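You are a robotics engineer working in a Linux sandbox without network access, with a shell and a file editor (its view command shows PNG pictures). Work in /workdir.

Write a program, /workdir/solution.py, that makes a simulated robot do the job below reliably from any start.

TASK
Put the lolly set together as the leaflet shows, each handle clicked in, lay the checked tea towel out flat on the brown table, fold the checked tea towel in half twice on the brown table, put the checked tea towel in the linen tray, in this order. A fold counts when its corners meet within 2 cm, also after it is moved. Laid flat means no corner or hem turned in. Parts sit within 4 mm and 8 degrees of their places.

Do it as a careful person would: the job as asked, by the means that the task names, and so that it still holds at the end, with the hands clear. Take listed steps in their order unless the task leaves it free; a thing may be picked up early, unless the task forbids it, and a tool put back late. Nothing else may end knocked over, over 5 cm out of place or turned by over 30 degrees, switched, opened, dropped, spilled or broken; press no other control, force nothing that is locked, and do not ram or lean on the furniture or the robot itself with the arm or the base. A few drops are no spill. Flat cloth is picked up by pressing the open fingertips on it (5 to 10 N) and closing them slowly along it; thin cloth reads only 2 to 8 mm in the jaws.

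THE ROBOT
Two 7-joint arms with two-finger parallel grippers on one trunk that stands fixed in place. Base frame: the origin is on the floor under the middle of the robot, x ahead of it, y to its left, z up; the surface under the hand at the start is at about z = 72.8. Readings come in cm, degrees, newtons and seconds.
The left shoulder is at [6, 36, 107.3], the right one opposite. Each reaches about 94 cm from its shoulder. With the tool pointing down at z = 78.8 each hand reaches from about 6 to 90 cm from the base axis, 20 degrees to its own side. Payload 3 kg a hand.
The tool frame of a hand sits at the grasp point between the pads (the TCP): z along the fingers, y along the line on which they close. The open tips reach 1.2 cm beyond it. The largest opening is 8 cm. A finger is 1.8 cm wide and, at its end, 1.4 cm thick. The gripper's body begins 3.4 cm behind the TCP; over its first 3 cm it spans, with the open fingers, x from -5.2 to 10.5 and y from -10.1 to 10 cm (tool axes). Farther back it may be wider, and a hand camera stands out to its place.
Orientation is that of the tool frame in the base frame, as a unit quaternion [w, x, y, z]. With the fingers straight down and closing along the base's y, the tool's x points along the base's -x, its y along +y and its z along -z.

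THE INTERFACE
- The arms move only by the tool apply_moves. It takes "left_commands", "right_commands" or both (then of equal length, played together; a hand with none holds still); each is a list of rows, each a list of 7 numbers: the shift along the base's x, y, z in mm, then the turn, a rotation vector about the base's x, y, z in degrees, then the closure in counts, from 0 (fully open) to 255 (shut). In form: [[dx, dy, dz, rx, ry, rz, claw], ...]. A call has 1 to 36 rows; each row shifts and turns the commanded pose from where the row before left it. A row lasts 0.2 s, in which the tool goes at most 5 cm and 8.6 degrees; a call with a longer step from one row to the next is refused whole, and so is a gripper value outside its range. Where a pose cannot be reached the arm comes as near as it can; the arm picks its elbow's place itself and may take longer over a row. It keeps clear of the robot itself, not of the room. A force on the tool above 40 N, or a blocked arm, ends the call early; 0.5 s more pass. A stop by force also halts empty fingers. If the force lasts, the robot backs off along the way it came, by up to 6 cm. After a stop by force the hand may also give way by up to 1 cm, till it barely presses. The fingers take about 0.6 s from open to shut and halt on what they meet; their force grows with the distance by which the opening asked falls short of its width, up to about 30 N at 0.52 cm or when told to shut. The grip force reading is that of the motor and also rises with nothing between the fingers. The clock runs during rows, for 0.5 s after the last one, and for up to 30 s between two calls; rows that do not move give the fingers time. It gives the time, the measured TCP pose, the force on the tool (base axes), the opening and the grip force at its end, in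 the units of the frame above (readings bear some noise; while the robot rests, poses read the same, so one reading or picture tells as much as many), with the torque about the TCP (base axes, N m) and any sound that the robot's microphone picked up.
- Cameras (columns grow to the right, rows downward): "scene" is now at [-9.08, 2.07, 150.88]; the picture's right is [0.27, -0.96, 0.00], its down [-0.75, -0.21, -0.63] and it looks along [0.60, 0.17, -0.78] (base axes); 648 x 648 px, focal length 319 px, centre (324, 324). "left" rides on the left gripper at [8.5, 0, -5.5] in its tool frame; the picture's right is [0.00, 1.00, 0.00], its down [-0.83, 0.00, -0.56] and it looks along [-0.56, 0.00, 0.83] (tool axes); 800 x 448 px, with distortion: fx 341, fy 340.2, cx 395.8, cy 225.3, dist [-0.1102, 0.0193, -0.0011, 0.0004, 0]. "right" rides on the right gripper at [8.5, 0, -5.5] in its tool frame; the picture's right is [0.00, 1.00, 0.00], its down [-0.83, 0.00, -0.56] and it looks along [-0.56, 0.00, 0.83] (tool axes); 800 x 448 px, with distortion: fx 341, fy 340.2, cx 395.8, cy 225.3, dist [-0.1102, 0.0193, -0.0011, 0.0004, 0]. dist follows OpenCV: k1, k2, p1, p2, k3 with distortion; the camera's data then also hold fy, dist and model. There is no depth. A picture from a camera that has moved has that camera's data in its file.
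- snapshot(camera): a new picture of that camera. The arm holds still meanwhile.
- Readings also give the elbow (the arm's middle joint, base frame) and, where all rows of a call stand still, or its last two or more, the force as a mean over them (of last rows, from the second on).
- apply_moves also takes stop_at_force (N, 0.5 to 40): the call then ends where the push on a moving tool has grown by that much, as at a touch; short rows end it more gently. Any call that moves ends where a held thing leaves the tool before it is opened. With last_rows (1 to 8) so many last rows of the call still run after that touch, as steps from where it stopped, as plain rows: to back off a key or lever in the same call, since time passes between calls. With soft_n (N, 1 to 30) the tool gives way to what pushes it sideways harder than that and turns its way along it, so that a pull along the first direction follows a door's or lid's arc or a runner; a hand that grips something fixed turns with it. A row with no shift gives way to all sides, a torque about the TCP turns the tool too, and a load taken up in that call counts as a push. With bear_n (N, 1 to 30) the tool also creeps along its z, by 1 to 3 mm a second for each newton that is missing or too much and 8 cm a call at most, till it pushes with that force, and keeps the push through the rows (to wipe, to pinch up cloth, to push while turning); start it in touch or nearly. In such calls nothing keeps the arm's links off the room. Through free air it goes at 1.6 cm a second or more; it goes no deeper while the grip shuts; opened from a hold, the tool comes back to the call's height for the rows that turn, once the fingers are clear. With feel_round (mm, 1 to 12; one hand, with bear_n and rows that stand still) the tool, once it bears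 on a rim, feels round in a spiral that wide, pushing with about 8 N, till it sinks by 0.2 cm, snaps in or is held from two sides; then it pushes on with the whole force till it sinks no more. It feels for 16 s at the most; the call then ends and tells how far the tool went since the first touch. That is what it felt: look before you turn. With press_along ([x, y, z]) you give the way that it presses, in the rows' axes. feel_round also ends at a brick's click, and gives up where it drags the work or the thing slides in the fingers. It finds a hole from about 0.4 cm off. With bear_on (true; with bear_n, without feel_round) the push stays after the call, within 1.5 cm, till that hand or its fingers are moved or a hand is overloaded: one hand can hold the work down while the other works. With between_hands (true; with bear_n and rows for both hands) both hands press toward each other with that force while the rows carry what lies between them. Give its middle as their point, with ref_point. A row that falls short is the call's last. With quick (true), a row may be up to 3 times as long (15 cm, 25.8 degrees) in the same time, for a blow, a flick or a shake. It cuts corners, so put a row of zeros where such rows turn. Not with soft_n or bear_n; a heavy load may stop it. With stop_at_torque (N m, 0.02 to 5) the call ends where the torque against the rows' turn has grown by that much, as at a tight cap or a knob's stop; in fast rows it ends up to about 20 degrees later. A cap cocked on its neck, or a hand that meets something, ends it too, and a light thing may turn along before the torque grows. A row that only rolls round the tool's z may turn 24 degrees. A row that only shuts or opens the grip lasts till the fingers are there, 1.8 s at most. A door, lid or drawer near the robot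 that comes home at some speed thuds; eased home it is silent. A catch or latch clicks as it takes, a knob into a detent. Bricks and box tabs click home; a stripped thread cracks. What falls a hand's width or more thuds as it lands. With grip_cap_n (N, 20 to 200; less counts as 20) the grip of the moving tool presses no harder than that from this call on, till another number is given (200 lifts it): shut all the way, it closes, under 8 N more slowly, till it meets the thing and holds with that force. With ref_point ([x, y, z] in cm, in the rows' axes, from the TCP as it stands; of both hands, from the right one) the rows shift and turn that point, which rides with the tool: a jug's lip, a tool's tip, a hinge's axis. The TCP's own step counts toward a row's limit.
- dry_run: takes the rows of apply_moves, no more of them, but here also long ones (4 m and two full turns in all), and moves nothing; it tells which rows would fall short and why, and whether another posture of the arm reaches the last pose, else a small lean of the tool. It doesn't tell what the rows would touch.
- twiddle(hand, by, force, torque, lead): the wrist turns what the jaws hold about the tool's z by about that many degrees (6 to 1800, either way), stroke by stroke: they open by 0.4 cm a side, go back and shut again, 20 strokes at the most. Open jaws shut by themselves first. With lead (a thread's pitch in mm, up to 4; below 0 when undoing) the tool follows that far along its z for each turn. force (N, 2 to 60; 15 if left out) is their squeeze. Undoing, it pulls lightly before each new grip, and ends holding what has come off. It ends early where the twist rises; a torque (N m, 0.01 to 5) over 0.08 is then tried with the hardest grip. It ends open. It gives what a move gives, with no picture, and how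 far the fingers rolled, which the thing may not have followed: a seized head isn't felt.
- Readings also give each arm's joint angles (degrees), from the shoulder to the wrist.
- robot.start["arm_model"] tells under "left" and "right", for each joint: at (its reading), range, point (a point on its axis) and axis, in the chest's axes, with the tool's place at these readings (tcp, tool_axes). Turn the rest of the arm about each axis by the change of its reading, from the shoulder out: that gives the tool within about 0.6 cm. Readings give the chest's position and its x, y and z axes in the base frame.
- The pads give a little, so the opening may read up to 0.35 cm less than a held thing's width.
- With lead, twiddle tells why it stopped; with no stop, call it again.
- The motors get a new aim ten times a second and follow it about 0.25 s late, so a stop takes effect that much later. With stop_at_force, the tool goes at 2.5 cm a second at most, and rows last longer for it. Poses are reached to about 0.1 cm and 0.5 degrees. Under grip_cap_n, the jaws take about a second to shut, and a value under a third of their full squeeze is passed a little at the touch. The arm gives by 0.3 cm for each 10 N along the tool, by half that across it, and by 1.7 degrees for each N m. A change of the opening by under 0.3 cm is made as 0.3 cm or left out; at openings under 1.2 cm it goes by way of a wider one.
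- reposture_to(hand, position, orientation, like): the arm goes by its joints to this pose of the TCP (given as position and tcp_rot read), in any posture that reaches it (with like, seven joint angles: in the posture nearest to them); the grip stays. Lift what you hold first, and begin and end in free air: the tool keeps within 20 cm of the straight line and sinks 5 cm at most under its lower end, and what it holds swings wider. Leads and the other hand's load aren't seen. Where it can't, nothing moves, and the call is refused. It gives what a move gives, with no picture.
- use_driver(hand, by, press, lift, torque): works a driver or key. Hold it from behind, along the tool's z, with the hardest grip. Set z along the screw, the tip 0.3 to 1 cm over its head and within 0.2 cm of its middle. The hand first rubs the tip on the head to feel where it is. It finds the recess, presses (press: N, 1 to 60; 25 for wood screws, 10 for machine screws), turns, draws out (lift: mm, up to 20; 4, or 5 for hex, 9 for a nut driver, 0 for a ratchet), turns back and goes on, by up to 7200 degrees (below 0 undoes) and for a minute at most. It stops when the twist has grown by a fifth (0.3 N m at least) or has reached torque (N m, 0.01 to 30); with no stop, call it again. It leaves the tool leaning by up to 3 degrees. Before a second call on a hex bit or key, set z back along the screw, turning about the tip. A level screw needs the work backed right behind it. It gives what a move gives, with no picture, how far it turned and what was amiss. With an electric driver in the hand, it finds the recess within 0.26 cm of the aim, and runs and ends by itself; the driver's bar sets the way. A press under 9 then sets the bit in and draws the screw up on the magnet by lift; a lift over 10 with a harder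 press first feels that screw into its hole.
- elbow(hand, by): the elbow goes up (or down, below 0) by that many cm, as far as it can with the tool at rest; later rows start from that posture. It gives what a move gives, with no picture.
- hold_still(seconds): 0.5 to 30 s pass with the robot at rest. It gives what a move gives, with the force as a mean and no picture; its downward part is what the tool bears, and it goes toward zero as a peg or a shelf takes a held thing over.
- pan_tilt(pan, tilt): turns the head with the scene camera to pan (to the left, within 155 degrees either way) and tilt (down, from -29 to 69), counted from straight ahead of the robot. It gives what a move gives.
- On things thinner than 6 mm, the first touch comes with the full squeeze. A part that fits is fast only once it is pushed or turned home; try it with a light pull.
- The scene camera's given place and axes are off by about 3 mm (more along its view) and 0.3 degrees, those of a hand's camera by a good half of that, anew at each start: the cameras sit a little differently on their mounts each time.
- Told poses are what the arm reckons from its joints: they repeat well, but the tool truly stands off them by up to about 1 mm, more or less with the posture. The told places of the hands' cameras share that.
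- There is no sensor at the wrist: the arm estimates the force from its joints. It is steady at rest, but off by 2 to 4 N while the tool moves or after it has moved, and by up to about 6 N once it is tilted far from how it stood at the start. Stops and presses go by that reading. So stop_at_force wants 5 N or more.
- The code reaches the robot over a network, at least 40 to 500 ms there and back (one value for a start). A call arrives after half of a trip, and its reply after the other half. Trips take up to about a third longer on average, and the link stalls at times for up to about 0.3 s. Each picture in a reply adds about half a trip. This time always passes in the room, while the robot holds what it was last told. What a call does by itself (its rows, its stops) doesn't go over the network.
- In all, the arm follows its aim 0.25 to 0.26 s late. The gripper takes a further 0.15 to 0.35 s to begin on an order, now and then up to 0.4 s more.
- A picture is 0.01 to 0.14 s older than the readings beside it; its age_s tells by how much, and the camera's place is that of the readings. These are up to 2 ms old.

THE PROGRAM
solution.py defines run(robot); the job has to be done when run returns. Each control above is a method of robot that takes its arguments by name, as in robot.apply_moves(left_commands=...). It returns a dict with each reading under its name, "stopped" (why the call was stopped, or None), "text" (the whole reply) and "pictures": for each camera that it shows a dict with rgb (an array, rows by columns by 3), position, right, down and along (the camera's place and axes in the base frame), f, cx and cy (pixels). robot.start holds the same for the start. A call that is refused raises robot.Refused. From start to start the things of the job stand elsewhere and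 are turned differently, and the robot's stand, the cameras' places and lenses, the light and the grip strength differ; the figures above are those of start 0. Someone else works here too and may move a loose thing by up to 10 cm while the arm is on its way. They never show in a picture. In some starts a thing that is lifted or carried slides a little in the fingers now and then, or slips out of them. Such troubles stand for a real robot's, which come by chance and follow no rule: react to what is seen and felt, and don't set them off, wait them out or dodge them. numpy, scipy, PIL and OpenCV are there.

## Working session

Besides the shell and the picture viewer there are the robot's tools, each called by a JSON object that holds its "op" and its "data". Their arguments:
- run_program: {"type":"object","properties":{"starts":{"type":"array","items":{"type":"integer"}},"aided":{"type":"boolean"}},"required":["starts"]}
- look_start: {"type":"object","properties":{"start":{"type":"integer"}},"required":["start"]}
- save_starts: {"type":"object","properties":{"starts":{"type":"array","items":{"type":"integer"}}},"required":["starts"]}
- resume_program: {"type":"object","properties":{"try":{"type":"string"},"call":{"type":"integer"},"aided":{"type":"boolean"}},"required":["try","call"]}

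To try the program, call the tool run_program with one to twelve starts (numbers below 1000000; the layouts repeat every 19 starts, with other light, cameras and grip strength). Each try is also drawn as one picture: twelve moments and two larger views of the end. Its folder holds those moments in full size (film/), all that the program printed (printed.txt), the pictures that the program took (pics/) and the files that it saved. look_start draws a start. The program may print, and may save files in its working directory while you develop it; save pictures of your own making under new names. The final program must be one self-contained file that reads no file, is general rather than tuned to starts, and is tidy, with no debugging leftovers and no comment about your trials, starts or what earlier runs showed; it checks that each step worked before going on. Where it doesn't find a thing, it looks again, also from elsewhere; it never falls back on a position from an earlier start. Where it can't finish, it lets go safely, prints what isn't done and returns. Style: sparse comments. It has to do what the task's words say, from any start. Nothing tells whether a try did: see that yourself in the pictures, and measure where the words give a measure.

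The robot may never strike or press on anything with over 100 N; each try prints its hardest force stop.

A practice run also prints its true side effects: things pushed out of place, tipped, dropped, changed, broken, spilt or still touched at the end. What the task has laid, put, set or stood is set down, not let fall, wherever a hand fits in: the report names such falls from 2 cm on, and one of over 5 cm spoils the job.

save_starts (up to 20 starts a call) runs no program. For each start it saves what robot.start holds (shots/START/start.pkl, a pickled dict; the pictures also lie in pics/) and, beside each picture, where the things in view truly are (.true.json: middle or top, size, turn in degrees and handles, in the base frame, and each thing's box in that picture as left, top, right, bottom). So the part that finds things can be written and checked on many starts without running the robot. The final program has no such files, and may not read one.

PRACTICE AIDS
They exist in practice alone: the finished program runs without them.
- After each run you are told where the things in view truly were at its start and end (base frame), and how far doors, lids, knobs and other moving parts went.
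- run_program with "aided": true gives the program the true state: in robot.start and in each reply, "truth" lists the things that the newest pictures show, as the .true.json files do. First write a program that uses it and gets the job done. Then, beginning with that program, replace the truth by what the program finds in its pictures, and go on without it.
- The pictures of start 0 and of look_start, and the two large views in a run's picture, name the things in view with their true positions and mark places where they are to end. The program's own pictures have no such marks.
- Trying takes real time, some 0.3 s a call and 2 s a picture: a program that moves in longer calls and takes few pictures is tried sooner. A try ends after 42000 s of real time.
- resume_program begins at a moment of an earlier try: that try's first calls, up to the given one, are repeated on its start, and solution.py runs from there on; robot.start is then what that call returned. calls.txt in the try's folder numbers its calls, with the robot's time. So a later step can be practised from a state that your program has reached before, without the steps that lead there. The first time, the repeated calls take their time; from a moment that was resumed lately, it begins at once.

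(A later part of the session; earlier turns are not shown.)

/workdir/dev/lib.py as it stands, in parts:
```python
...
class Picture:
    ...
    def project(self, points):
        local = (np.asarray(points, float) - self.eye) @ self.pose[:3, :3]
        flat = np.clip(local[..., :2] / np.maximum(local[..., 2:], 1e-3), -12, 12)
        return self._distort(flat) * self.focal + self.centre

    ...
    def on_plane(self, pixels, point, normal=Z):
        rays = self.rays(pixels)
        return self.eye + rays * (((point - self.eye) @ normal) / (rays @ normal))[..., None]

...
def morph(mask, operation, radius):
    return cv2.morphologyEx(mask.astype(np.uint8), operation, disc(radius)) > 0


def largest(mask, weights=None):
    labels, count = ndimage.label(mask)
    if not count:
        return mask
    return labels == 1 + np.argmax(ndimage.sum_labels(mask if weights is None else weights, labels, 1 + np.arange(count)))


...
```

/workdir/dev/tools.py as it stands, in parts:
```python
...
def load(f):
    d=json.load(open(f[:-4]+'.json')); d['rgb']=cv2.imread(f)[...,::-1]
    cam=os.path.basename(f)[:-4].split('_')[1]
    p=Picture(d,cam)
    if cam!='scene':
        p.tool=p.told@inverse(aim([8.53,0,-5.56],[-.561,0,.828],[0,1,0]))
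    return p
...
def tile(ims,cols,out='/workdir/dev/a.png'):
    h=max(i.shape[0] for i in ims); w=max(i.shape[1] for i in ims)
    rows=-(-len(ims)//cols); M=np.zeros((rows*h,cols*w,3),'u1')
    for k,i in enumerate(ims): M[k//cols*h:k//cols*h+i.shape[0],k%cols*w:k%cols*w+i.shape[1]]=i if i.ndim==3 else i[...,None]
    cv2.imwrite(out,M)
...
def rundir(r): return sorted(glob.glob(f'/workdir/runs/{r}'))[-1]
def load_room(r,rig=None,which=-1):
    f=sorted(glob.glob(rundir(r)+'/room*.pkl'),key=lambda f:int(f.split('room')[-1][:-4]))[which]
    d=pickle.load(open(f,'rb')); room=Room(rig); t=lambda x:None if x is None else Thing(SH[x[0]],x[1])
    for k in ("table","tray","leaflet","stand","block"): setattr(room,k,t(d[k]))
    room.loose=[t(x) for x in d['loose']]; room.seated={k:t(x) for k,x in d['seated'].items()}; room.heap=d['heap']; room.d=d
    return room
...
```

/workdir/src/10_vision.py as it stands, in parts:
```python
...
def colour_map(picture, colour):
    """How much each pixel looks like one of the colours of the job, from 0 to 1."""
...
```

```bash
cd /workdir; cat src/30_cloth.py src/90_run.py src/01_dev.py src/95_dev.py; cat dev/ll.sh dev/bx.sh dev/last.sh; cat dev/z.py
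```

```text
# ---------------------------------------------------------------- seeing the towel

def sides_of(corners):
    return norm(np.roll(corners, -1, 0) - corners)


class Corner:
    def __init__(self, tip, inward, angle):
        self.tip, self.inward, self.angle = tip, inward, angle


class Outline:
    """The towel's rim as a picture shows it on the table, anticlockwise in even steps."""

    STEP = 0.25

    def __init__(self, room, picture, height=0.2):
        self.plan = plan = Plan(room.table.pose, (-1, 66), (-62, 62), 0.2)
        points = plan.points + height * Z
        pixels = picture.project(points)
        seen = picture.inside(pixels, 2) & (picture.depth(points) > 0)
        seen &= sample(room.hidden(picture).astype(np.uint8), pixels, cv2.INTER_NEAREST) == 0
        stripes = sample(colour_map(picture, "check"), pixels)
        cloth = morph(seen & (np.maximum(sample(colour_map(picture, "cloth"), pixels), stripes) > 0.5), cv2.MORPH_OPEN, 1)
        self.mask = ndimage.binary_fill_holes(largest(cloth, stripes + 0.01))
        self.area = float(self.mask.sum() * plan.cell ** 2)
        if self.area < 2 or self.area > 60 and stripes[self.mask].mean() < 0.02:
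            raise Failure("the towel is not to be seen")
        self.shade = np.log(sample(picture.rgb[..., 0], pixels) + 8.0, dtype=np.float32)
        self.hems = plan.points[self.mask & morph(morph(seen & ~cloth, cv2.MORPH_OPEN, 5), cv2.MORPH_DILATE, 1)]
        rim = cv2.findContours(self.mask.astype(np.uint8), cv2.RETR_EXTERNAL, cv2.CHAIN_APPROX_NONE)[0][0][::-1, 0]
        rim = ndimage.gaussian_filter1d(rim.astype(float), 1.0, axis=0, mode="wrap")
        way = np.concatenate([[0], np.cumsum(norm(np.diff(rim, axis=0)))]) * plan.cell
        rim = np.column_stack([np.interp(np.arange(0, way[-1], self.STEP), way, c) for c in rim.T])
        self.points = plan.place(rim)
        self.sure = sample(ndimage.binary_erosion(seen, iterations=3).astype(np.uint8), rim, cv2.INTER_NEAREST) > 0

    def covers(self, points):
        return sample(self.mask.astype(np.uint8), self.plan.cells(points), cv2.INTER_NEAREST) > 0

    def corners(self, blunt=130):
        """The tips of the rim, with the way into the cloth and the angle between the edges."""
        reach = int(5 / self.STEP)
        ahead, behind = (unit(sum(np.roll(self.points, -side * k, 0) - self.points for k in range(2, reach, 2)))
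                         for side in (1, -1))
        angles = np.degrees(np.arctan2(np.cross(ahead, behind)[:, 2], (ahead * behind).sum(1))) % 360
        tips = (angles == ndimage.minimum_filter1d(angles, reach, mode="wrap")) & (angles < blunt)
        tips &= ndimage.minimum_filter1d(self.sure, reach + 1, mode="wrap")
        return [Corner(self.points[k], rot(Z, angles[k] / 2) @ ahead[k], angles[k]) for k in np.flatnonzero(tips)]

    def weave(self, spot, radius):
        """The direction of the stripes round a spot, as a bearing between -45 and 45."""
        near = (norm(self.plan.points - spot) < radius) & morph(self.mask, cv2.MORPH_ERODE, 4)
        rows, columns = (ndimage.gaussian_filter(self.shade, 1.3, order)[near] for order in ((1, 0), (0, 1)))
        slopes = columns + 1j * rows
        return wrap(np.degrees(np.angle((slopes ** 4 / (np.abs(slopes) ** 2 + 1e-9)).sum())) / 4 + bearing(self.plan.origin[:3, 0]), 90)

    def sheet(self):
        """Frame and size of the least rectangle round the towel, and how far the rim stays behind it at the most."""
        middle, turn, length, width = rectangle(self.points)
        pose = frame(middle, rot(Z, wrap(turn - 90, 180)))
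        corners = apply(pose, np.sign(CORNERS) * [width / 2, length / 2, 0])
        sides = np.linspace(corners, np.roll(corners, -1, 0), 40, axis=1)
        return pose, length, width, cKDTree(self.points).query(sides)[0]

    def corner_like(self, tip, inward, within):
        """The corner that best matches the expected one."""
        near = [c for c in self.corners(150) if norm(c.tip - tip) < within and angle_between(c.inward, inward) < 75]
        if not near:
            raise Failure("a corner of the towel is not where it should be")
        return min(near, key=lambda c: (c.tip - tip) @ inward + 0.5 * norm(c.tip - tip) + max(c.angle - 95, 0) / 15)

    def square(self, tip, inward):
        """Where the hems of a corner meet when they are drawn straight on, whatever becomes of the tip itself."""
        local = (self.hems - tip) @ np.column_stack([inward, np.cross(Z, inward), Z])
        local = local[(np.abs(norm(local) - 8.5) < 4) & (local[:, 0] > 0)]
        sides, fits = [local[side * local[:, 1] > 1] for side in (1, -1)], []
        if min(map(len, sides)) < 8:
            return tip
        for turn in range(-24, 25, 2):
            normals = np.array([heading(turn - 45), heading(turn + 45)])
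            offsets = [np.median(side @ normal) for side, normal in zip(sides, normals)]
            misfit = sum(np.minimum(np.abs(s @ n - o), 0.5).mean() for s, n, o in zip(sides, normals, offsets))
            fits.append((misfit, (np.array(offsets) - 0.1) @ normals))
        misfit, meeting = min(fits, key=lambda f: f[0])
        return tip + rot(Z, bearing(inward)) @ meeting * (norm(meeting) < 3.5)

    def reach(self, tip, inward):
        """How far the cloth sticks out beyond a point near one of its corners."""
        return float(np.max((tip - self.hems[norm(self.hems - tip) < 4]) @ inward, initial=-4))

    def span(self, corner, depth):
        """Middle and width of the cloth across a corner, as far in as fingers at that depth reach."""
        across, steps = np.cross(Z, corner.inward), np.arange(-4, 4.01, 0.2)
        lines = corner.tip + np.linspace(0, depth + 0.9, 8)[:, None, None] * corner.inward + steps[:, None] * across
        covered = np.append(steps[self.covers(lines).any(0)], 0.0)
        return corner.tip + depth * corner.inward + across * (covered.min() + covered.max()) / 2, np.ptp(covered)


# ---------------------------------------------------------------- the job

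def put_towel_away(room):
    home, rim = locate_tray(room), Rim(room)
    room.rig.grip(HANDS, 0.0, grip_cap_n=200)
    rim.feel()
    for _ in range(3):
        corners = Spreading(room).spread()
        folding = Folding(room)
        try:
            side = rim.fold_again(*folding.near_end(folding.check_half(folding.fold_once(corners))))
            rim.draw_out(side)
            room.park()
            berth = rim.berth()
            errs(rim, "FOLD2")  #D
            slide_tray(room, berth @ frame(R=rot(Z, 90)))
            rim.lay_in(berth)
            return
        except Failure as trouble:
            true(folding, f"TROUBLE {trouble}")  #D
            folding.put_down()
            rim.put_down()
        finally:
            room.park()
            errs(rim, "TRAY")  #D
            slide_tray(room, home)
            errs(rim, "END")  #D
    raise Failure("the towel is not neatly folded in the tray")


def run(robot):
    robot = Spy(robot)  #D
    room = Room(Rig(robot))
    room.go({h: shifted(room.rig.pose(h), [-4, 0, 10]) for h in HANDS})
    room.park()
    room.calibrate_cameras()
    room.find_furniture()
    try:
        Assembly(room).run()
        room.park()
        dump(room, f'room{CALLS[0]}.pkl'); log("ASSEMBLED")  #D
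        put_towel_away(room)
    except Failure as trouble:
        print("Not done:", trouble)
    room.park()
import time, pickle  #D
np.set_printoptions(precision=2, suppress=True, linewidth=220)  #D
T0, CALLS, LOGFILE = time.time(), [0, 0.0], [None]  #D
def log(*a):  #D
    print(f"[{CALLS[0]} {CALLS[1]:.0f}s {time.time() - T0:.0f}r]", *(np.round(x, 2) if isinstance(x, float) or isinstance(x, tuple) and all(isinstance(y, float) for y in x) else x for x in a), file=LOGFILE[0], flush=True)  #D
PICS, LIMIT, PAR = [0], [9000], {}  #D
def note(kind, **k):  #D
    pickle.dump(dict(k, kind=kind, pic=PICS[0], call=CALLS[0]), open("notes.pkl", "ab"))  #D
def extra(rig):  #D
    return " | ".join(l for l in rig.state["text"].split("\n") if not l.startswith(("left_", "right_", "chest", "head", "clock")) and "joints allow" not in l)  #D
class Spy:  #D
    def __init__(self, robot):  #D
        self.robot, self.start, self.Refused, self.truth = robot, robot.start, robot.Refused, []  #D
        LOGFILE[0] = open("log.txt", "w")  #D
    def __getattr__(self, name):  #D
        def call(**k):  #D
            CALLS[0] += 1  #D
            if time.time() - T0 > LIMIT[0]: raise TimeoutError  #D
            r = getattr(self.robot, name)(**k)  #D
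            CALLS[1] = r.get("clock", CALLS[1]) or CALLS[1]  #D
            if name == "snapshot":  #D
                PICS[0] += 1  #D
                self.truth = r.get("truth") or []  #D
            return r  #D
        return call  #D
def dump(room, name, **more):  #D
    t = lambda x: None if x is None else (x.shape.name, x.pose)  #D
    pickle.dump(dict({k: t(getattr(room, k)) for k in ("table", "tray", "leaflet", "stand", "block")}, loose=[t(x) for x in room.loose], seated={k: t(x) for k, x in room.seated.items()}, heap=room.heap, errors=room.rig.mount_errors, mounts=room.rig.mounts, start={k: v for k, v in room.rig.robot.start.items() if k not in ('pictures', 'text', 'truth')}, **more), open(name, "wb"))  #D
def tell(rig, text, camera=None):  #D
    camera and rig.look(camera)  #D
    t = [t for t in rig.robot.truth if t["name"] == "checked tea towel"]  #D
    log(text, *(("| true", " ".join("%.1f,%.1f,%.1f" % tuple(c) for c in t[0]["own_corners"]), t[0]["lies_open"]) if t else ()))  #D
    return np.array(t[0]["own_corners"]) if t else None  #D
def true(S, tag, cam="scene"):  #D
    cam and S.rig.look(cam); t = [t for t in S.rig.robot.truth if t["name"] == "checked tea towel"]  #D
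    c = np.array(t[0]["own_corners"]) if t else np.zeros((0, 3))  #D
    log(tag, " ".join("%.1f,%.1f,%.1f" % tuple(p) for p in apply(inverse(S.site), c)), t and t[0]["lies_open"], "tcp", *(np.round(apply(inverse(S.site), backed(S.rig.pose(h), -TIP)[:3, 3]), 1) for h in HANDS if h in S.held))  #D
    return np.array([at_height(p, S.room.z) for p in c])  #D
def errs(S, tag, cam="scene"):  #D
    cam and S.rig.look(cam); t = [t for t in S.rig.robot.truth if t["name"] == "checked tea towel"]  #D
    if not t: return log(tag, "unseen", [S.rig.opening(h) for h in HANDS])  #D
    c = apply(inverse(S.site), np.array(t[0]["own_corners"]))  #D
    near = ["%d%d:%.1f(%.1f,%.1f,%.1f)" % (i, j, norm(c[i] - c[j]), *(c[j] - c[i])) for i, j in itertools.combinations(range(4), 2) if norm(c[i] - c[j]) < 9]  #D
    log(tag, " ".join("%.1f,%.1f,%.1f" % tuple(p) for p in c), *(near if len(near) < 3 else ["max %.1f" % norm(c[:, None] - c).max()]), [S.rig.opening(h) for h in HANDS])  #D


_run = run  #D
def run(robot):  #D
    import traceback  #D
    try: _run(robot)  #D
    except Exception as e: log(traceback.format_exc()); print("EXC", repr(e)[:80])  #D
#!/bin/bash
# ll.sh n [pattern]: logs of the last n tries
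cd /workdir; date +%T; for r in $(ls runs | tail -$1); do echo "== $r"; grep -E "${2:-.}" runs/$r/log.txt | grep -v "stops so far" | cut -c1-${3:-200}; done
#!/bin/bash
# bx.sh xfile "params"
cd /workdir/dev; echo "PAR=dict($2)" > /tmp/par.py; ./build.sh /tmp/ctx.py /tmp/par.py dev/xt.py dev/$1.py >/dev/null
#!/bin/bash
# last.sh n cols size [box]: the last n hand pictures of the latest try
cd /workdir/dev; r=$(ls ../runs | tail -1); python3 z.py $2 $3 $r:$(ls ../runs/$r/pics | grep -E "(${5:-left|right}).png" | cut -d_ -f1 | sort -n | tail -$1 | paste -sd,):${4:-100,0,600,448}
# z.py cols size run:n[,n..][:x,y,w,h] ...   crops of pictures
from tools import *
ims=[]; W=int(sys.argv[2])
for a in sys.argv[3:]:
    r,ns,b=(a+':').split(':')[:3]
    for n in ns.split(','):
        p=load(glob.glob(rundir(r+'*')+f'/pics/{int(n):03d}_*.png')[0])
        if b or p.camera!='scene':
            box=[int(v) for v in b.split(',')] if b else (200,100,400,320); im=View(p,box,W/box[2]).im
        else: im=around(p,[58,12,73],220,176,W/220).im
        cv2.putText(im,n,(4,14),0,.45,(0,255,255)); ims.append(im)
tile(ims,int(sys.argv[1]))
```

```bash
cd /workdir; ls runs/086_start13 | head -20; ls runs/086_start13/pics | wc -l; grep -E "ASSEMBLED|SHEET|TROUBLE|measured|laid|taut" runs/086_start13/log.txt | cut -c1-260
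```

```text
calls.txt
film
film.png
log.txt
notes.pkl
pics
printed.txt
room23.pkl
room275.pkl
room290.pkl
room292.pkl
solution.py
360
[232 458s 569r]   felt plug [-0.09 -0.06  0.11] the right tool went since the first touch: [-0.21, -0.1, -0.67] | heard: snap | stopped in row 2 (right hand): it sank and bears again, or is held from two sides; the commanded pose is now the measured one
[292 610s 825r] ASSEMBLED
[307 640s 843r] SHEET 0.27 33.6 20.7 corners [3.65 6.1  7.55 4.92] hems [3.   5.64 6.32 3.2 ] at [7.17 6.83] 44 | -3.3,1.0,-0.0 3.5,-7.9,1.2 17.1,14.6,-0.0 2.6,16.8,0.1 0.26 tcp
[340 730s 1115r] TROUBLE a corner of the towel is not where it should be -3.3,-19.2,-0.0 13.6,-23.0,1.1 -4.7,9.1,-0.0 11.5,20.3,6.9 0.39 tcp [11.5 21.6  7. ]
[348 753s 1182r] SHEET 0.20 27.4 19.3 corners [3.75 1.72 7.91 5.25] hems [2.47 6.14 7.21 3.29] at [  6.57 -16.37] 25 | -3.3,-19.3,-0.0 13.4,-22.9,1.1 -3.0,-6.1,-0.0 2.8,-5.6,0.4 0.21 tcp
[411 931s 1725r]    taut 49.37 4.1
[416 940s 1751r] laid | -16.8,-24.3,0.8 17.1,-21.4,1.0 12.5,29.1,0.4 -16.3,23.8,1.9 0.91 tcp [-16.5  24.1   0.7] [-16.4 -24.1   0.7]
[421 949s 1760r] SHEET 0.94 51.7 35.5 corners [1.38 0.95 0.81 3.4 ] hems [1.36 0.95 3.17 2.18] at [-1.06  2.88] 5 | -16.8,-24.3,-0.0 17.1,-21.4,1.0 12.6,29.1,0.6 -17.8,23.0,1.2 0.94 tcp
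[443 1003s 1884r]    taut 47.78 4.56
[448 1012s 1910r] laid | -17.4,-24.0,0.7 15.6,-22.1,1.0 7.4,27.2,0.3 -16.7,23.4,1.8 0.83 tcp [-16.5  23.3   0.7] [-16.5 -23.2   0.7]
[453 1021s 1920r] SHEET 0.86 50.3 34.3 corners [6.5  1.28 0.17 2.92] hems [4.27 1.25 2.75 3.24] at [-0.99  2.16] 3 | -17.3,-24.4,-0.0 15.6,-22.1,1.0 7.4,27.2,0.4 -17.2,22.9,0.8 0.86 tcp
[476 1078s 2045r]    taut 48.25 7.09
[481 1087s 2070r] laid | -17.6,-24.1,0.7 15.5,-22.0,1.0 12.3,28.7,0.4 -16.6,23.1,1.8 0.87 tcp [-16.5  23.1   0.7] [-16.5 -23.1   0.8]
[486 1096s 2079r] SHEET 0.90 51.6 34.2 corners [1.66 1.21 0.22 3.24] hems [1.23 1.12 2.38 2.93] at [-1.08  2.85] 3 | -17.3,-24.5,-0.0 15.6,-22.0,1.0 12.6,28.7,0.5 -17.8,22.1,0.5 0.9 tcp
[508 1154s 2204r]    taut 47.62 4.54
[513 1163s 2230r] laid | -17.7,-24.2,0.6 15.7,-21.6,1.0 12.2,29.1,0.4 -16.5,23.0,1.8 0.87 tcp [-16.5  23.1   0.6] [-16.5 -23.1   0.7]
[518 1172s 2241r] SHEET 0.90 51.6 34.5 corners [1.37 1.24 0.45 3.22] hems [1.18 1.24 2.97 2.52] at [-1.32  2.9 ] 4 | -17.3,-24.5,-0.0 15.7,-21.6,1.0 12.4,29.0,0.5 -17.7,22.3,1.1 0.9 tcp
[596 1397s 2898r]    taut 48.82 2.43
[601 1406s 2924r] laid | -17.6,-25.3,1.9 16.0,-22.9,1.2 13.7,27.9,-0.0 -15.3,21.2,1.5 0.91 tcp [-16.4  24.1   0.6] [-16.4 -24.    0.7]
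[606 1415s 2937r] SHEET 0.93 51.6 34.7 corners [1.07 1.37 0.31 3.53] hems [1.2  1.35 1.31 1.73] at [-0.92  1.65] 4 | -17.2,-25.8,0.4 16.0,-22.9,1.2 13.6,27.9,-0.0 -17.9,20.5,1.5 0.93 tcp
[630 1475s 3081r]    taut 49.21 4.91
[635 1484s 3110r] laid | -17.7,-25.1,0.6 15.8,-21.1,1.1 10.4,29.5,-0.0 -15.5,22.9,2.4 0.87 tcp [-16.5  23.9   0.6] [-16.4 -23.9   0.7]
[640 1492s 3123r] SHEET 0.90 52.0 34.3 corners [2.04 1.34 0.29 3.68] hems [1.53 1.29 2.87 2.58] at [-2.    2.72] 6 | -17.2,-25.6,-0.0 15.8,-21.1,1.2 10.5,29.4,-0.0 -18.3,21.4,-0.0 0.9 tcp
[662 1545s 3256r]    taut 47.74 4.9
[667 1554s 3286r] laid | -17.7,-24.3,0.6 15.8,-21.4,1.1 12.2,29.0,-0.0 -15.7,22.3,0.4 0.85 tcp [-16.4  23.2   0.7] [-16.4 -23.2   0.6]
[672 1563s 3296r] SHEET 0.91 51.0 34.5 corners [1.25 0.67 0.24 3.49] hems [1.45 1.02 3.05 2.8 ] at [-1.76  2.94] 4 | -17.9,-24.3,-0.0 15.8,-21.4,1.1 12.5,28.9,-0.0 -17.4,21.1,-0.0 0.89 tcp
[694 1613s 3422r]    taut 47.78 4.52
[699 1622s 3455r] laid | -17.7,-24.4,0.7 15.9,-21.8,1.1 12.3,29.0,-0.0 -16.2,22.8,1.6 0.88 tcp [-16.5  23.2   0.6] [-16.5 -23.2   0.7]
[704 1631s 3466r] SHEET 0.92 51.5 34.6 corners [1.52 0.94 0.25 3.54] hems [0.89 0.9  2.75 2.9 ] at [-1.45  2.88] 3 | -17.8,-24.5,-0.0 15.9,-21.8,1.1 12.6,28.9,-0.0 -17.6,21.6,0.8 0.91 tcp
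[850 2039s 4664r]    taut 43.76 27.95
[856 2049s 4692r] laid | -14.8,-20.8,-0.0 15.5,-23.7,1.1 11.2,25.5,-0.0 -17.2,19.2,2.3 0.81 tcp [-16.5  18.3   0.7] [-16.5 -18.2   0.7]
[861 2058s 4703r] SHEET 0.84 49.5 34.4 corners [3.37 1.81 1.67 4.28] hems [1.59 1.35 0.95 4.58] at [0.17 0.84] 1 | -14.2,-22.8,-0.0 15.6,-23.7,1.1 11.1,25.5,-0.0 -18.0,20.3,1.3 0.83 tcp
[879 2112s 4815r]    taut 44.03 7.4
[884 2120s 4843r] laid | -16.5,-20.9,0.6 12.5,-23.6,1.0 15.8,27.3,-0.0 -17.7,22.3,0.8 0.84 tcp [-16.5  21.1   0.6] [-16.5 -20.9   0.6]
[889 2130s 4852r] SHEET 0.87 51.2 34.6 corners [0.76 3.51 2.41 4.24] hems [2.4  3.09 0.86 4.8 ] at [-0.6   2.19] 0 | -15.9,-21.9,0.4 12.5,-23.6,1.0 16.0,27.2,-0.0 -16.8,23.4,0.2 0.86 tcp
[907 2174s 4962r]    taut 43.99 9.27
[912 2183s 4990r] laid | -17.1,-21.5,1.1 11.2,-24.7,1.0 16.2,25.9,-0.0 -17.3,21.7,0.4 0.81 tcp [-16.4  20.8   0.7] [-16.4 -20.8   0.7]
```

```bash
cd /workdir; cat dev/tools.py; ls runs/086_start13/pics | tail -240 | grep png | tr '\n' ' '
```

```text
from lib import *
import json,glob,pickle,time,sys,os
np.set_printoptions(precision=2,suppress=True,linewidth=220)
def load(f):
    d=json.load(open(f[:-4]+'.json')); d['rgb']=cv2.imread(f)[...,::-1]
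    cam=os.path.basename(f)[:-4].split('_')[1]
    p=Picture(d,cam)
    if cam!='scene':
        p.tool=p.told@inverse(aim([8.53,0,-5.56],[-.561,0,.828],[0,1,0]))
    return p
class View:
    def __init__(s,pic,box=None,k=1):
        s.pic=pic; s.k=k; x,y,w,h=box or (0,0,pic.width,pic.height); s.o=np.array([x,y])
        M=np.array([[k,0,(-x+.5)*k-.5],[0,k,(-y+.5)*k-.5]],float)
        s.im=cv2.warpAffine(pic.rgb[...,::-1].copy(),M,(int(w*k),int(h*k)),flags=cv2.INTER_CUBIC)
    def px(s,uv): return (np.asarray(uv)-s.o+.5)*s.k-.5
    def line(s,a,b,c=(0,255,0)):
        P=np.linspace(a,b,8)
        if (s.pic.depth(P)<1).any(): return
        cv2.polylines(s.im,[(s.px(s.pic.project(P))*16).astype('i4')],False,c,1,cv2.LINE_AA,4)
    def dots(s,uv,c=(0,255,0),r=1):
        for p in s.px(np.reshape(uv,(-1,2))): cv2.circle(s.im,tuple(int(v) for v in np.round(p)),r,c,-1)
    def box(s,T,lo,hi,c=(0,255,0)):
        C=np.array(list(itertools.product(*zip(lo,hi))),float)
        for i in range(8):
            for j in (1,2,4):
                if not i&j: s.line(apply(T,C[i]),apply(T,C[i|j]),c)
def around(pic,P,w,h,k):
    u,v=pic.project(P); return View(pic,(int(u-w/2),int(v-h/2),w,h),k)
def tile(ims,cols,out='/workdir/dev/a.png'):
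    h=max(i.shape[0] for i in ims); w=max(i.shape[1] for i in ims)
    rows=-(-len(ims)//cols); M=np.zeros((rows*h,cols*w,3),'u1')
    for k,i in enumerate(ims): M[k//cols*h:k//cols*h+i.shape[0],k%cols*w:k%cols*w+i.shape[1]]=i if i.ndim==3 else i[...,None]
    cv2.imwrite(out,M)
def shot(s,cam):
    d=pickle.load(open(f'/workdir/shots/{s}/start.pkl','rb'))
    if cam=='scene': return Picture(d['pictures'][cam],cam)
    p=Picture(d['pictures'][cam],cam); p.tool=read_pose(d,cam); p.opening=d[cam+'_gripper_width']; return p
def show_fit(v,thing,others=(),reach=3):
    p=v.pic
    l,px,n,c=match_outline(thing,p,reach,others)
    v.dots(px,(0,0,255)); v.dots(p.project(apply(thing.pose,thing.outline(p,2)[0])),(0,255,0),0)
    return v
def pic(d):
    p=Picture.__new__(Picture); p.__dict__.update(d); return p
def survey(run):
    d=pickle.load(open(f'/workdir/runs/{run}/survey.pkl','rb'))
    d['scene']=pic(d['scene']); d['views']=[pic(x) for x in d['views']]; d['cal']={h:[pic(x) for x in v] for h,v in d['cal'].items()}; return d
def outl(v,things,c=(0,255,0)):
    for t in things:
        if t is not None: v.dots(v.pic.project(apply(t.pose,t.outline(v.pic,1.5)[0])),c,0)
    return v
SH={s.name:s for s in (MOULD,HANDLE,FUNNEL,STAND,BLOCK,TRAY,LEAFLET,TABLE)}
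def rundir(r): return sorted(glob.glob(f'/workdir/runs/{r}'))[-1]
def load_room(r,rig=None,which=-1):
    f=sorted(glob.glob(rundir(r)+'/room*.pkl'),key=lambda f:int(f.split('room')[-1][:-4]))[which]
    d=pickle.load(open(f,'rb')); room=Room(rig); t=lambda x:None if x is None else Thing(SH[x[0]],x[1])
    for k in ("table","tray","leaflet","stand","block"): setattr(room,k,t(d[k]))
    room.loose=[t(x) for x in d['loose']]; room.seated={k:t(x) for k,x in d['seated'].items()}; room.heap=d['heap']; room.d=d
    return room
def run_pic(r,f,room,opening=1.5):
    if isinstance(f,int): f=glob.glob(rundir(r)+f'/pics/{f:03d}_*.png')[0]
    p=load(f); p.file=os.path.basename(f)
    if p.camera!='scene':
        p.tool=p.told@inverse(room.d['mounts'][p.camera]); p.pose=p.told@room.d['errors'][p.camera]; p.opening=opening
    return p
def survey_pics(r,room):
    fs=sorted(glob.glob(rundir(r)+'/pics/*.png')); k=max(i for i,f in enumerate(fs) if 'scene' in f)
    return run_pic(r,fs[k],room),[run_pic(r,f,room) for f in fs[k+1:]]
class Top:
    def __init__(s,room,k=2.0,loose=False):
        s.k=k; s.im=np.full((int(115*k),int(170*k),3),255,'u1')
        for t,c in [(room.table,(190,210,230)),(room.tray,(60,170,220)),(room.leaflet,(150,150,150)),(room.stand,(220,120,30)),(room.block,(40,110,170))]+[(t,(0,0,255)) for t in room.loose if loose]:
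            if t: cv2.fillConvexPoly(s.im,cv2.convexHull(s.px(apply(t.pose,t.shape.corners))),c)
        for y in (36,-36): cv2.circle(s.im,tuple(map(int,s.px([[6,y]])[0])),int(80*k),(0,160,0),1)
    def px(s,P): P=np.asarray(P,float); return np.round(np.stack([(90-P[:,1])*s.k,(125-P[:,0])*s.k],1)).astype('i4')
    def poly(s,P,c,closed=True): cv2.polylines(s.im,[s.px(P)],closed,c,1)
    def text(s,t): cv2.putText(s.im,str(t),(3,15),0,.5,(0,0,0)); return s.im
def notes(r,kind=None):
    f=open(rundir(r)+'/notes.pkl','rb'); out=[]
    try:
        while 1: out.append(pickle.load(f))
    except EOFError: pass
    fs=sorted(glob.glob(rundir(r)+'/pics/*.png'),key=lambda f:int(os.path.basename(f).split('_')[0]))
    fs=[f for f in fs if not os.path.basename(f).startswith('000')]
    for n in out: n['files']=fs[n['pic']-n.get('n',1):n['pic']]; n['run']=r
    return [n for n in out if kind in (None,n['kind'])]
def watch_views(n,room):
    things=[Thing(SH[a],b) for a,b in n['things']]; views=[]
    for f in n['files']:
        p=run_pic(n['run'],f,room); p.opening=n['openings'][p.camera]; o=OTHER[p.camera]
        views.append((p,hiders(p,things)+hand_parts(n['poses'][o],n['openings'][o])))
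    return views
265_right.png 274_right.png 276_right.png 282_right.png 283_left.png 292_left.png 293_right.png 301_right.png 303_right.png 311_right.png 313_right.png 315_right.png 317_right.png 320_right.png 327_right.png 329_right.png 331_right.png 335_scene.png 348_scene.png 350_right.png 358_scene.png 361_scene.png 363_left.png 377_scene.png 381_right.png 382_scene.png 390_scene.png 392_left.png 400_scene.png 403_scene.png 405_right.png 417_scene.png 420_scene.png 422_left.png 436_scene.png 440_right.png 457_scene.png 459_right.png 464_scene.png 466_left.png 474_right.png 490_scene.png 492_right.png 497_scene.png 499_left.png 507_right.png 524_scene.png 526_right.png 531_scene.png 533_left.png 541_right.png 557_scene.png 559_right.png 564_scene.png 566_right.png 574_scene.png 576_scene.png 578_left.png 591_scene.png 594_scene.png 596_right.png 608_scene.png 610_scene.png 612_left.png 625_scene.png 629_left.png 645_scene.png 647_right.png 652_scene.png 654_left.png 662_right.png 679_scene.png 681_right.png 686_scene.png 688_left.png 696_right.png 711_scene.png 713_right.png 718_scene.png 720_left.png 728_right.png 743_scene.png 745_right.png 750_scene.png 752_right.png 760_scene.png 762_scene.png 764_left.png 776_scene.png 779_scene.png 781_right.png 793_scene.png 797_scene.png 799_left.png 811_scene.png 814_scene.png 816_right.png 828_scene.png 832_scene.png 834_left.png 847_scene.png 850_scene.png 852_right.png 864_scene.png 867_scene.png 869_left.png 882_scene.png 886_left.png 900_scene.png 902_right.png 907_scene.png 909_left.png 917_right.png 928_scene.png 930_right.png 935_scene.png 937_left.png 945_right.png 956_scene.png 958_right.png 
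```

```bash
cd /workdir; for s in 3 5 15; do echo == $s; grep -E "ASSEMBLED|SHEET|TROUBLE|measured|taut" runs/086_start$s/log.txt | cut -c1-230; done
```

```text
== 3
[296 649s 686r] ASSEMBLED
[311 684s 710r] SHEET 0.22 28.8 19.9 corners [1.33 4.91 8.09 5.07] hems [2.58 6.16 6.34 3.77] at [-4.59  6.02] 44 | -12.7,1.8,0.9 -5.9,-6.5,-0.0 6.9,13.2,-0.0 -11.6,12.0,2.6 0.21 tcp
[375 876s 1218r]    taut 49.24 6.37
[385 895s 1260r] SHEET 0.95 50.8 35.4 corners [2.1  2.79 1.6  0.61] hems [1.74 1.42 0.32 0.43] at [-3.13  0.67] 2 | -20.7,-24.0,0.8 12.2,-21.4,-0.0 10.1,23.1,-0.0 -21.5,25.2,0.8 0.94 tcp
[433 1001s 1382r] measured 13.0,27.0 13.8,-24.8 -20.0,-24.3 -21.2,25.4 sides [51.83 33.82 49.77 34.22] lacks [ 1.68  1.62 -0.27 -0.12] | -20.5,-24.5,-0.0 12.0,-21.9,-0.0 10.8,24.4,-0.0 -21.6,25.5,0.5 0.96 tcp
[458 1070s 1518r]    taut 49.33 5.18
[468 1089s 1553r] SHEET 0.93 50.9 35.6 corners [3.49 2.54 0.67 1.06] hems [2.   0.77 0.68 3.49] at [-3.2  0.7] 0 | -20.9,-24.5,-0.0 11.9,-21.8,-0.0 11.5,26.1,-0.0 -20.4,25.6,-0.0 0.92 tcp
[491 1152s 1685r]    taut 47.88 4.52
[501 1171s 1721r] SHEET 0.94 51.2 35.3 corners [2.32 1.41 0.94 1.74] hems [1.53 1.44 0.84 1.98] at [-3.43  1.61] 2 | -20.2,-24.0,1.1 13.6,-23.0,-0.0 11.4,27.6,-0.0 -21.5,25.0,0.3 0.94 tcp
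[525 1231s 1841r]    taut 48.41 5.98
[535 1251s 1876r] SHEET 0.93 51.2 35.0 corners [2.18 1.72 0.73 1.84] hems [1.21 1.5  0.93 1.57] at [-3.5   1.26] 2 | -20.3,-24.4,1.0 12.6,-21.6,-0.0 11.5,27.1,-0.0 -21.6,24.6,-0.0 0.93 tcp
[583 1357s 1995r] measured 11.7,27.8 13.2,-24.1 -20.5,-24.0 -21.3,24.7 sides [51.86 33.7  48.7  33.11] lacks [ 0.69  0.51 -0.21  0.29] | -20.8,-24.5,-0.0 13.1,-23.5,-0.0 11.8,27.0,-0.0 -20.8,25.4,-0.0 0.94 tcp
[630 1491s 2369r]    taut 49.25 6.25
[640 1510s 2414r] SHEET 0.95 51.4 35.5 corners [0.84 2.45 0.65 1.33] hems [2.19 2.26 0.39 1.  ] at [-3.11  0.05] 3 | -20.1,-26.0,0.3 13.0,-24.9,-0.0 13.2,26.4,-0.0 -21.3,24.2,0.9 0.94 tcp
[663 1566s 2554r]    taut 48.51 5.02
[673 1585s 2601r] SHEET 0.90 51.6 34.4 corners [3.83 1.69 0.2  2.46] hems [2.43 1.62 0.92 2.25] at [-3.17  0.94] 1 | -20.2,-25.3,0.1 12.7,-22.8,-0.0 7.8,26.0,-0.0 -19.6,24.5,-0.0 0.89 tcp
[696 1650s 2753r]    taut 48.42 5.47
[706 1668s 2793r] SHEET 0.88 51.6 33.1 corners [2.02 1.96 0.46 2.63] hems [1.37 1.4  1.13 1.86] at [-4.47  1.56] 2 | -19.9,-25.0,0.1 9.5,-23.4,-0.0 7.6,27.8,-0.0 -20.0,25.1,-0.0 0.87 tcp
[729 1731s 2934r]    taut 48.3 5.31
[739 1750s 2980r] SHEET 0.85 52.0 32.9 corners [2.32 1.15 0.47 3.37] hems [1.5  0.88 2.98 2.28] at [-5.67  2.52] 3 | -20.4,-24.4,-0.0 9.4,-22.3,-0.0 5.5,28.8,-0.0 -21.5,24.6,-0.0 0.84 tcp
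[778 1884s 3395r]    taut 44.46 5.69
[788 1903s 3440r] SHEET 0.50 62.1 27.6 corners [ 1.95  1.37 15.78 21.55] hems [ 1.57 14.13 18.43 18.98] at [-12.6   -8.24] 31 | 14.0,-28.6,0.9 -19.8,-23.5,1.5 -19.8,23.6,0.6 -7.4,-6.4,-0.0 0.5 tcp
[804 1945s 3528r] TROUBLE a hand did not get to its goal 4.9,4.3,0.9 -0.3,-11.3,-0.0 -0.3,-30.0,34.3 -6.3,-26.1,5.9 0.23 tcp [  0.1 -28.4  33.3]
[811 1968s 3574r] SHEET 0.19 25.3 18.0 corners [1.89 4.14 6.08 5.61] hems [2.39 4.64 4.41 4.26] at [ 6.48 -7.04] 3 | 5.0,4.5,0.9 -1.1,-11.1,-0.0 1.7,-9.1,2.3 0.9,-12.3,3.5 0.17 tcp
[890 2199s 4286r]    taut 47.72 4.94
[900 2218s 4326r] SHEET 0.88 51.5 35.1 corners [1.15 2.83 1.76 4.23] hems [2.75 3.02 2.51 2.87] at [-3.04  0.29] 3 | 15.5,25.0,-0.0 -19.0,21.4,-0.0 -20.7,-23.3,1.8 9.9,-26.1,0.9 0.88 tcp
[920 2273s 4443r]    taut 45.06 7.85
== 5
[173 341s 368r] TROUBLE a handle has to be put down where there is more room
[233 463s 481r] TROUBLE a handle has to be put down where there is more room
[347 717s 784r] ASSEMBLED
[362 748s 804r] SHEET 0.26 31.1 21.1 corners [2.08 4.36 5.86 2.67] hems [2.97 4.1  5.33 2.26] at [-3.49  2.5 ] 35 | -12.7,-2.1,-0.1 -4.0,-11.7,0.5 6.6,10.5,-0.1 -7.6,15.0,0.1 0.25 tcp
[461 1024s 1527r]    taut 48.7 3.25
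[471 1042s 1559r] SHEET 0.76 47.8 34.3 corners [0.59 7.71 0.91 0.56] hems [3.04 6.85 3.64 0.86] at [-3.35 -0.35] 1 | 13.6,23.4,1.1 -19.5,23.8,-0.1 -20.0,-22.7,2.3 7.3,-12.3,0.0 0.76 tcp
[493 1091s 1677r]    taut 47.66 5.56
[503 1108s 1721r] SHEET 0.76 49.3 34.6 corners [2.13 8.02 0.55 0.63] hems [3.44 7.11 2.57 1.86] at [-4.16 -0.56] 2 | 11.8,23.0,1.1 -21.9,23.2,-0.1 -19.4,-25.3,2.6 5.6,-12.6,0.0 0.76 tcp
[525 1160s 1826r]    taut 47.73 4.58
[535 1177s 1861r] SHEET 0.78 49.5 35.0 corners [2.44 7.33 0.69 0.63] hems [3.11 6.19 2.32 2.15] at [-3.55 -0.66] 2 | 12.8,22.5,1.1 -21.4,23.2,-0.1 -19.6,-25.3,2.9 6.9,-13.9,0.0 0.78 tcp
[557 1231s 1980r]    taut 47.53 6.86
[567 1248s 2017r] SHEET 0.77 49.4 34.3 corners [1.65 7.74 0.67 0.69] hems [3.12 6.59 3.13 1.47] at [-3.69 -0.89] 0 | 12.9,22.7,1.1 -20.5,23.4,-0.1 -20.1,-25.2,2.7 7.5,-13.3,0.0 0.78 tcp
[668 1529s 2878r]    taut 48.45 5.13
[678 1547s 2917r] SHEET 0.90 51.7 33.5 corners [0.65 2.24 2.41 1.07] hems [1.54 1.91 0.51 1.33] at [-3.47  0.64] 1 | -18.5,-22.9,2.4 10.5,-24.5,-0.1 10.4,27.1,0.0 -20.6,25.4,0.7 0.89 tcp
[701 1598s 3060r]    taut 47.58 5.65
[711 1615s 3105r] SHEET 0.92 52.0 34.4 corners [0.36 1.75 2.42 1.9 ] hems [1.07 1.97 1.58 1.79] at [-4.26 -0.26] 3 | -19.9,-24.1,1.9 8.8,-26.6,-0.1 11.6,24.7,0.7 -20.2,24.8,1.1 0.91 tcp
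[734 1667s 3250r]    taut 47.39 7.74
[744 1684s 3296r] SHEET 0.95 51.5 35.5 corners [0.72 3.29 2.72 0.96] hems [2.15 3.   0.6  0.81] at [-2.8  -1.16] 1 | -20.2,-23.9,1.7 11.7,-26.8,-0.1 15.2,24.7,-0.1 -20.0,24.0,1.5 0.94 tcp
[765 1737s 3417r]    taut 46.68 6.56
[775 1754s 3456r] SHEET 0.94 51.4 35.4 corners [0.9  3.5  2.82 1.64] hems [2.14 2.98 1.02 1.22] at [-3.15 -0.88] 1 | -20.7,-23.7,1.7 11.5,-26.5,-0.1 14.3,25.0,-0.1 -20.3,23.1,2.0 0.93 tcp
[827 1901s 3860r] TROUBLE a corner of the towel is not where it should be 0.1,29.0,27.9 0.7,29.9,-0.1 9.0,3.3,0.6 -4.1,9.7,-0.1 0.18 tcp [ 0.1 27.8 26.4]
[835 1925s 3926r] SHEET 0.18 22.9 19.5 corners [3.52 5.75 3.64 0.47] hems [4.42 4.18 2.85 3.  ] at [ 0.85 -6.59] 7 | 5.1,-6.2,2.9 5.3,-3.8,2.6 8.9,2.9,1.1 -3.4,3.7,-0.1 0.18 tcp
[925 2159s 4607r]    taut 48.81 1.62
[935 2176s 4642r] SHEET 0.94 51.9 34.7 corners [2.93 1.01 1.43 2.12] hems [1.71 0.66 1.04 1.84] at [-3.54  0.27] 0 | 13.2,-25.5,-0.1 -20.3,-24.8,2.0 -20.0,24.3,2.2 9.0,25.4,-0.1 0.93 tcp
[959 2236s 4767r]    taut 48.76 3.53
[969 2254s 4803r] SHEET 0.93 51.1 34.8 corners [2.32 1.17 1.25 1.37] hems [1.66 1.11 0.8  1.99] at [-4.19  0.02] 1 | 11.7,-25.7,-0.1 -21.6,-24.0,0.9 -20.6,24.5,2.1 12.1,25.8,-0.1 0.93 tcp
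[992 2305s 4948r]    taut 48.48 5.57
== 15
[211 468s 508r] TROUBLE a handle has to be put down where there is more room
[325 748s 898r] ASSEMBLED
[340 783s 919r] SHEET 0.35 34.2 24.6 corners [3.1  5.73 6.38 3.7 ] hems [4.61 4.64 4.21 2.41] at [7.05 8.91] 7 | -2.1,-0.4,0.1 10.6,-5.0,3.2 11.0,20.1,0.1 -4.1,22.5,0.1 0.29 tcp
[402 967s 1420r]    taut 49.6 1.58
[412 986s 1456r] SHEET 0.93 51.6 35.9 corners [3.57 1.39 0.76 3.14] hems [2.27 1.01 3.16 1.72] at [-3.06  1.41] 1 | -20.7,-24.6,1.2 14.1,-23.3,0.1 6.9,26.3,0.1 -19.8,23.5,0.5 0.9 tcp
[433 1047s 1604r]    taut 45.9 6.06
[443 1067s 1646r] SHEET 0.86 48.9 35.7 corners [2.51 0.94 0.43 2.53] hems [1.87 0.6  3.44 2.57] at [-3.63  3.36] 3 | -20.7,-22.1,0.5 14.3,-19.9,0.1 4.9,24.4,0.1 -21.0,25.1,0.1 0.83 tcp
[467 1125s 1764r]    taut 48.32 5.5
[477 1144s 1803r] SHEET 0.90 51.1 34.4 corners [3.06 0.48 0.18 1.73] hems [1.82 0.8  2.63 1.22] at [-3.35  1.38] 1 | -20.7,-25.0,0.4 11.4,-23.6,0.1 6.2,26.4,0.1 -21.0,22.4,0.1 0.86 tcp
[501 1207s 1938r]    taut 48.96 6.11
[511 1226s 1978r] SHEET 0.97 52.6 35.2 corners [1.32 1.02 1.19 2.45] hems [1.11 1.31 0.66 1.89] at [-3.05  1.  ] 1 | -20.7,-25.5,0.7 11.3,-24.8,0.1 12.0,26.8,0.1 -21.1,23.6,1.5 0.92 tcp
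[569 1403s 2426r]    taut 45.08 6.81
[579 1423s 2472r] SHEET 0.96 52.0 36.0 corners [0.66 3.38 2.52 3.12] hems [1.55 2.1  0.7  1.9 ] at [-2.32  0.7 ] 1 | -20.6,-23.0,0.1 9.5,-23.7,0.1 13.1,26.2,1.0 -19.3,22.6,2.2 0.92 tcp
[601 1484s 2646r]    taut 47.75 5.3
[611 1503s 2693r] SHEET 0.97 52.3 36.2 corners [1.95 1.15 0.95 4.41] hems [1.8  0.4  2.92 3.06] at [-4.08  3.03] 4 | -20.9,-23.8,0.7 14.1,-22.1,0.1 9.1,29.3,0.9 -20.2,25.8,0.9 0.93 tcp
[634 1558s 2813r]    taut 47.79 4.51
[644 1577s 2853r] SHEET 0.93 50.6 35.4 corners [3.26 1.08 0.59 2.67] hems [1.91 0.58 1.83 1.53] at [-3.39  1.6 ] 2 | -20.1,-24.8,0.7 12.6,-22.7,0.1 5.5,26.8,0.1 -19.6,25.3,0.1 0.89 tcp
[669 1647s 3017r]    taut 48.38 5.44
[679 1666s 3058r] SHEET 0.93 51.0 35.3 corners [3.   1.   0.53 3.1 ] hems [1.75 0.46 2.18 1.33] at [-3.48  1.97] 2 | -20.1,-24.8,0.7 12.3,-22.6,0.1 6.3,27.3,0.2 -19.6,25.4,0.1 0.89 tcp
[740 1850s 3601r]    taut 48.62 4.55
[750 1869s 3647r] SHEET 0.96 52.3 35.7 corners [0.48 3.67 1.52 2.78] hems [2.   1.71 1.03 1.99] at [-2.88  0.4 ] 1 | -20.9,-24.9,0.1 9.2,-24.9,0.1 12.7,25.9,1.0 -20.7,23.4,2.2 0.91 tcp
[774 1921s 3766r]    taut 48.47 4.7
[784 1941s 3809r] SHEET 0.96 52.1 35.8 corners [1.16 1.88 0.82 3.01] hems [1.51 1.01 0.98 2.69] at [-2.98  1.29] 2 | -20.4,-24.9,0.1 11.6,-24.1,0.1 11.4,27.0,1.0 -21.6,23.5,1.5 0.93 tcp
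[807 1996s 3945r]    taut 48.33 5.59
[817 2015s 3988r] SHEET 0.95 52.2 35.5 corners [1.78 1.59 0.44 3.55] hems [1.47 0.67 1.39 3.09] at [-2.94  1.69] 1 | -20.5,-24.7,0.1 10.8,-23.8,0.1 11.1,27.1,1.0 -21.2,23.0,1.5 0.91 tcp
[841 2075s 4146r]    taut 48.29 6.28
```

```bash
cd /workdir/dev; cat > v2.py <<'E'
# v2.py run n,n.. cols k : rectified top views of scene pictures about the site
from tools import *
r=sys.argv[1]; room=load_room(r+'*'); k=float(sys.argv[4]) if len(sys.argv)>4 else 8
def top(p,c,w=72,h=56,k=8,z=None):
    u,v=np.meshgrid(np.arange(int(w*k)),np.arange(int(h*k)))
    P=np.stack([c[0]+h/2-v/k,c[1]+w/2-u/k,np.full(u.shape,z)],-1)
    px=p.project(P).astype('f4')
    return cv2.remap(p.rgb[...,::-1].copy(),px[...,0],px[...,1],cv2.INTER_CUBIC)
ims=[]
for n in sys.argv[2].split(','):
    p=load(glob.glob(rundir(r+'*')+f'/pics/{int(n):03d}_*.png')[0])
    if not ims:
        m=colour_map(p,'check')>.5; m=largest(morph(m,cv2.MORPH_CLOSE,5)); yx=np.argwhere(m).mean(0); c=p.on_plane(yx[::-1],np.array([0,0,room.z]),Z)
    im=top(p,c,k=k,z=room.z+.2); cv2.putText(im,n,(4,14),0,.45,(0,255,255)); ims.append(im)
tile(ims,int(sys.argv[3]))
E
python3 v2.py 086_start13 464,497,531,652,686,718 3 7; grep -n "def largest" -A8 ../src/10_vision.py
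```

```text
(no output)
```

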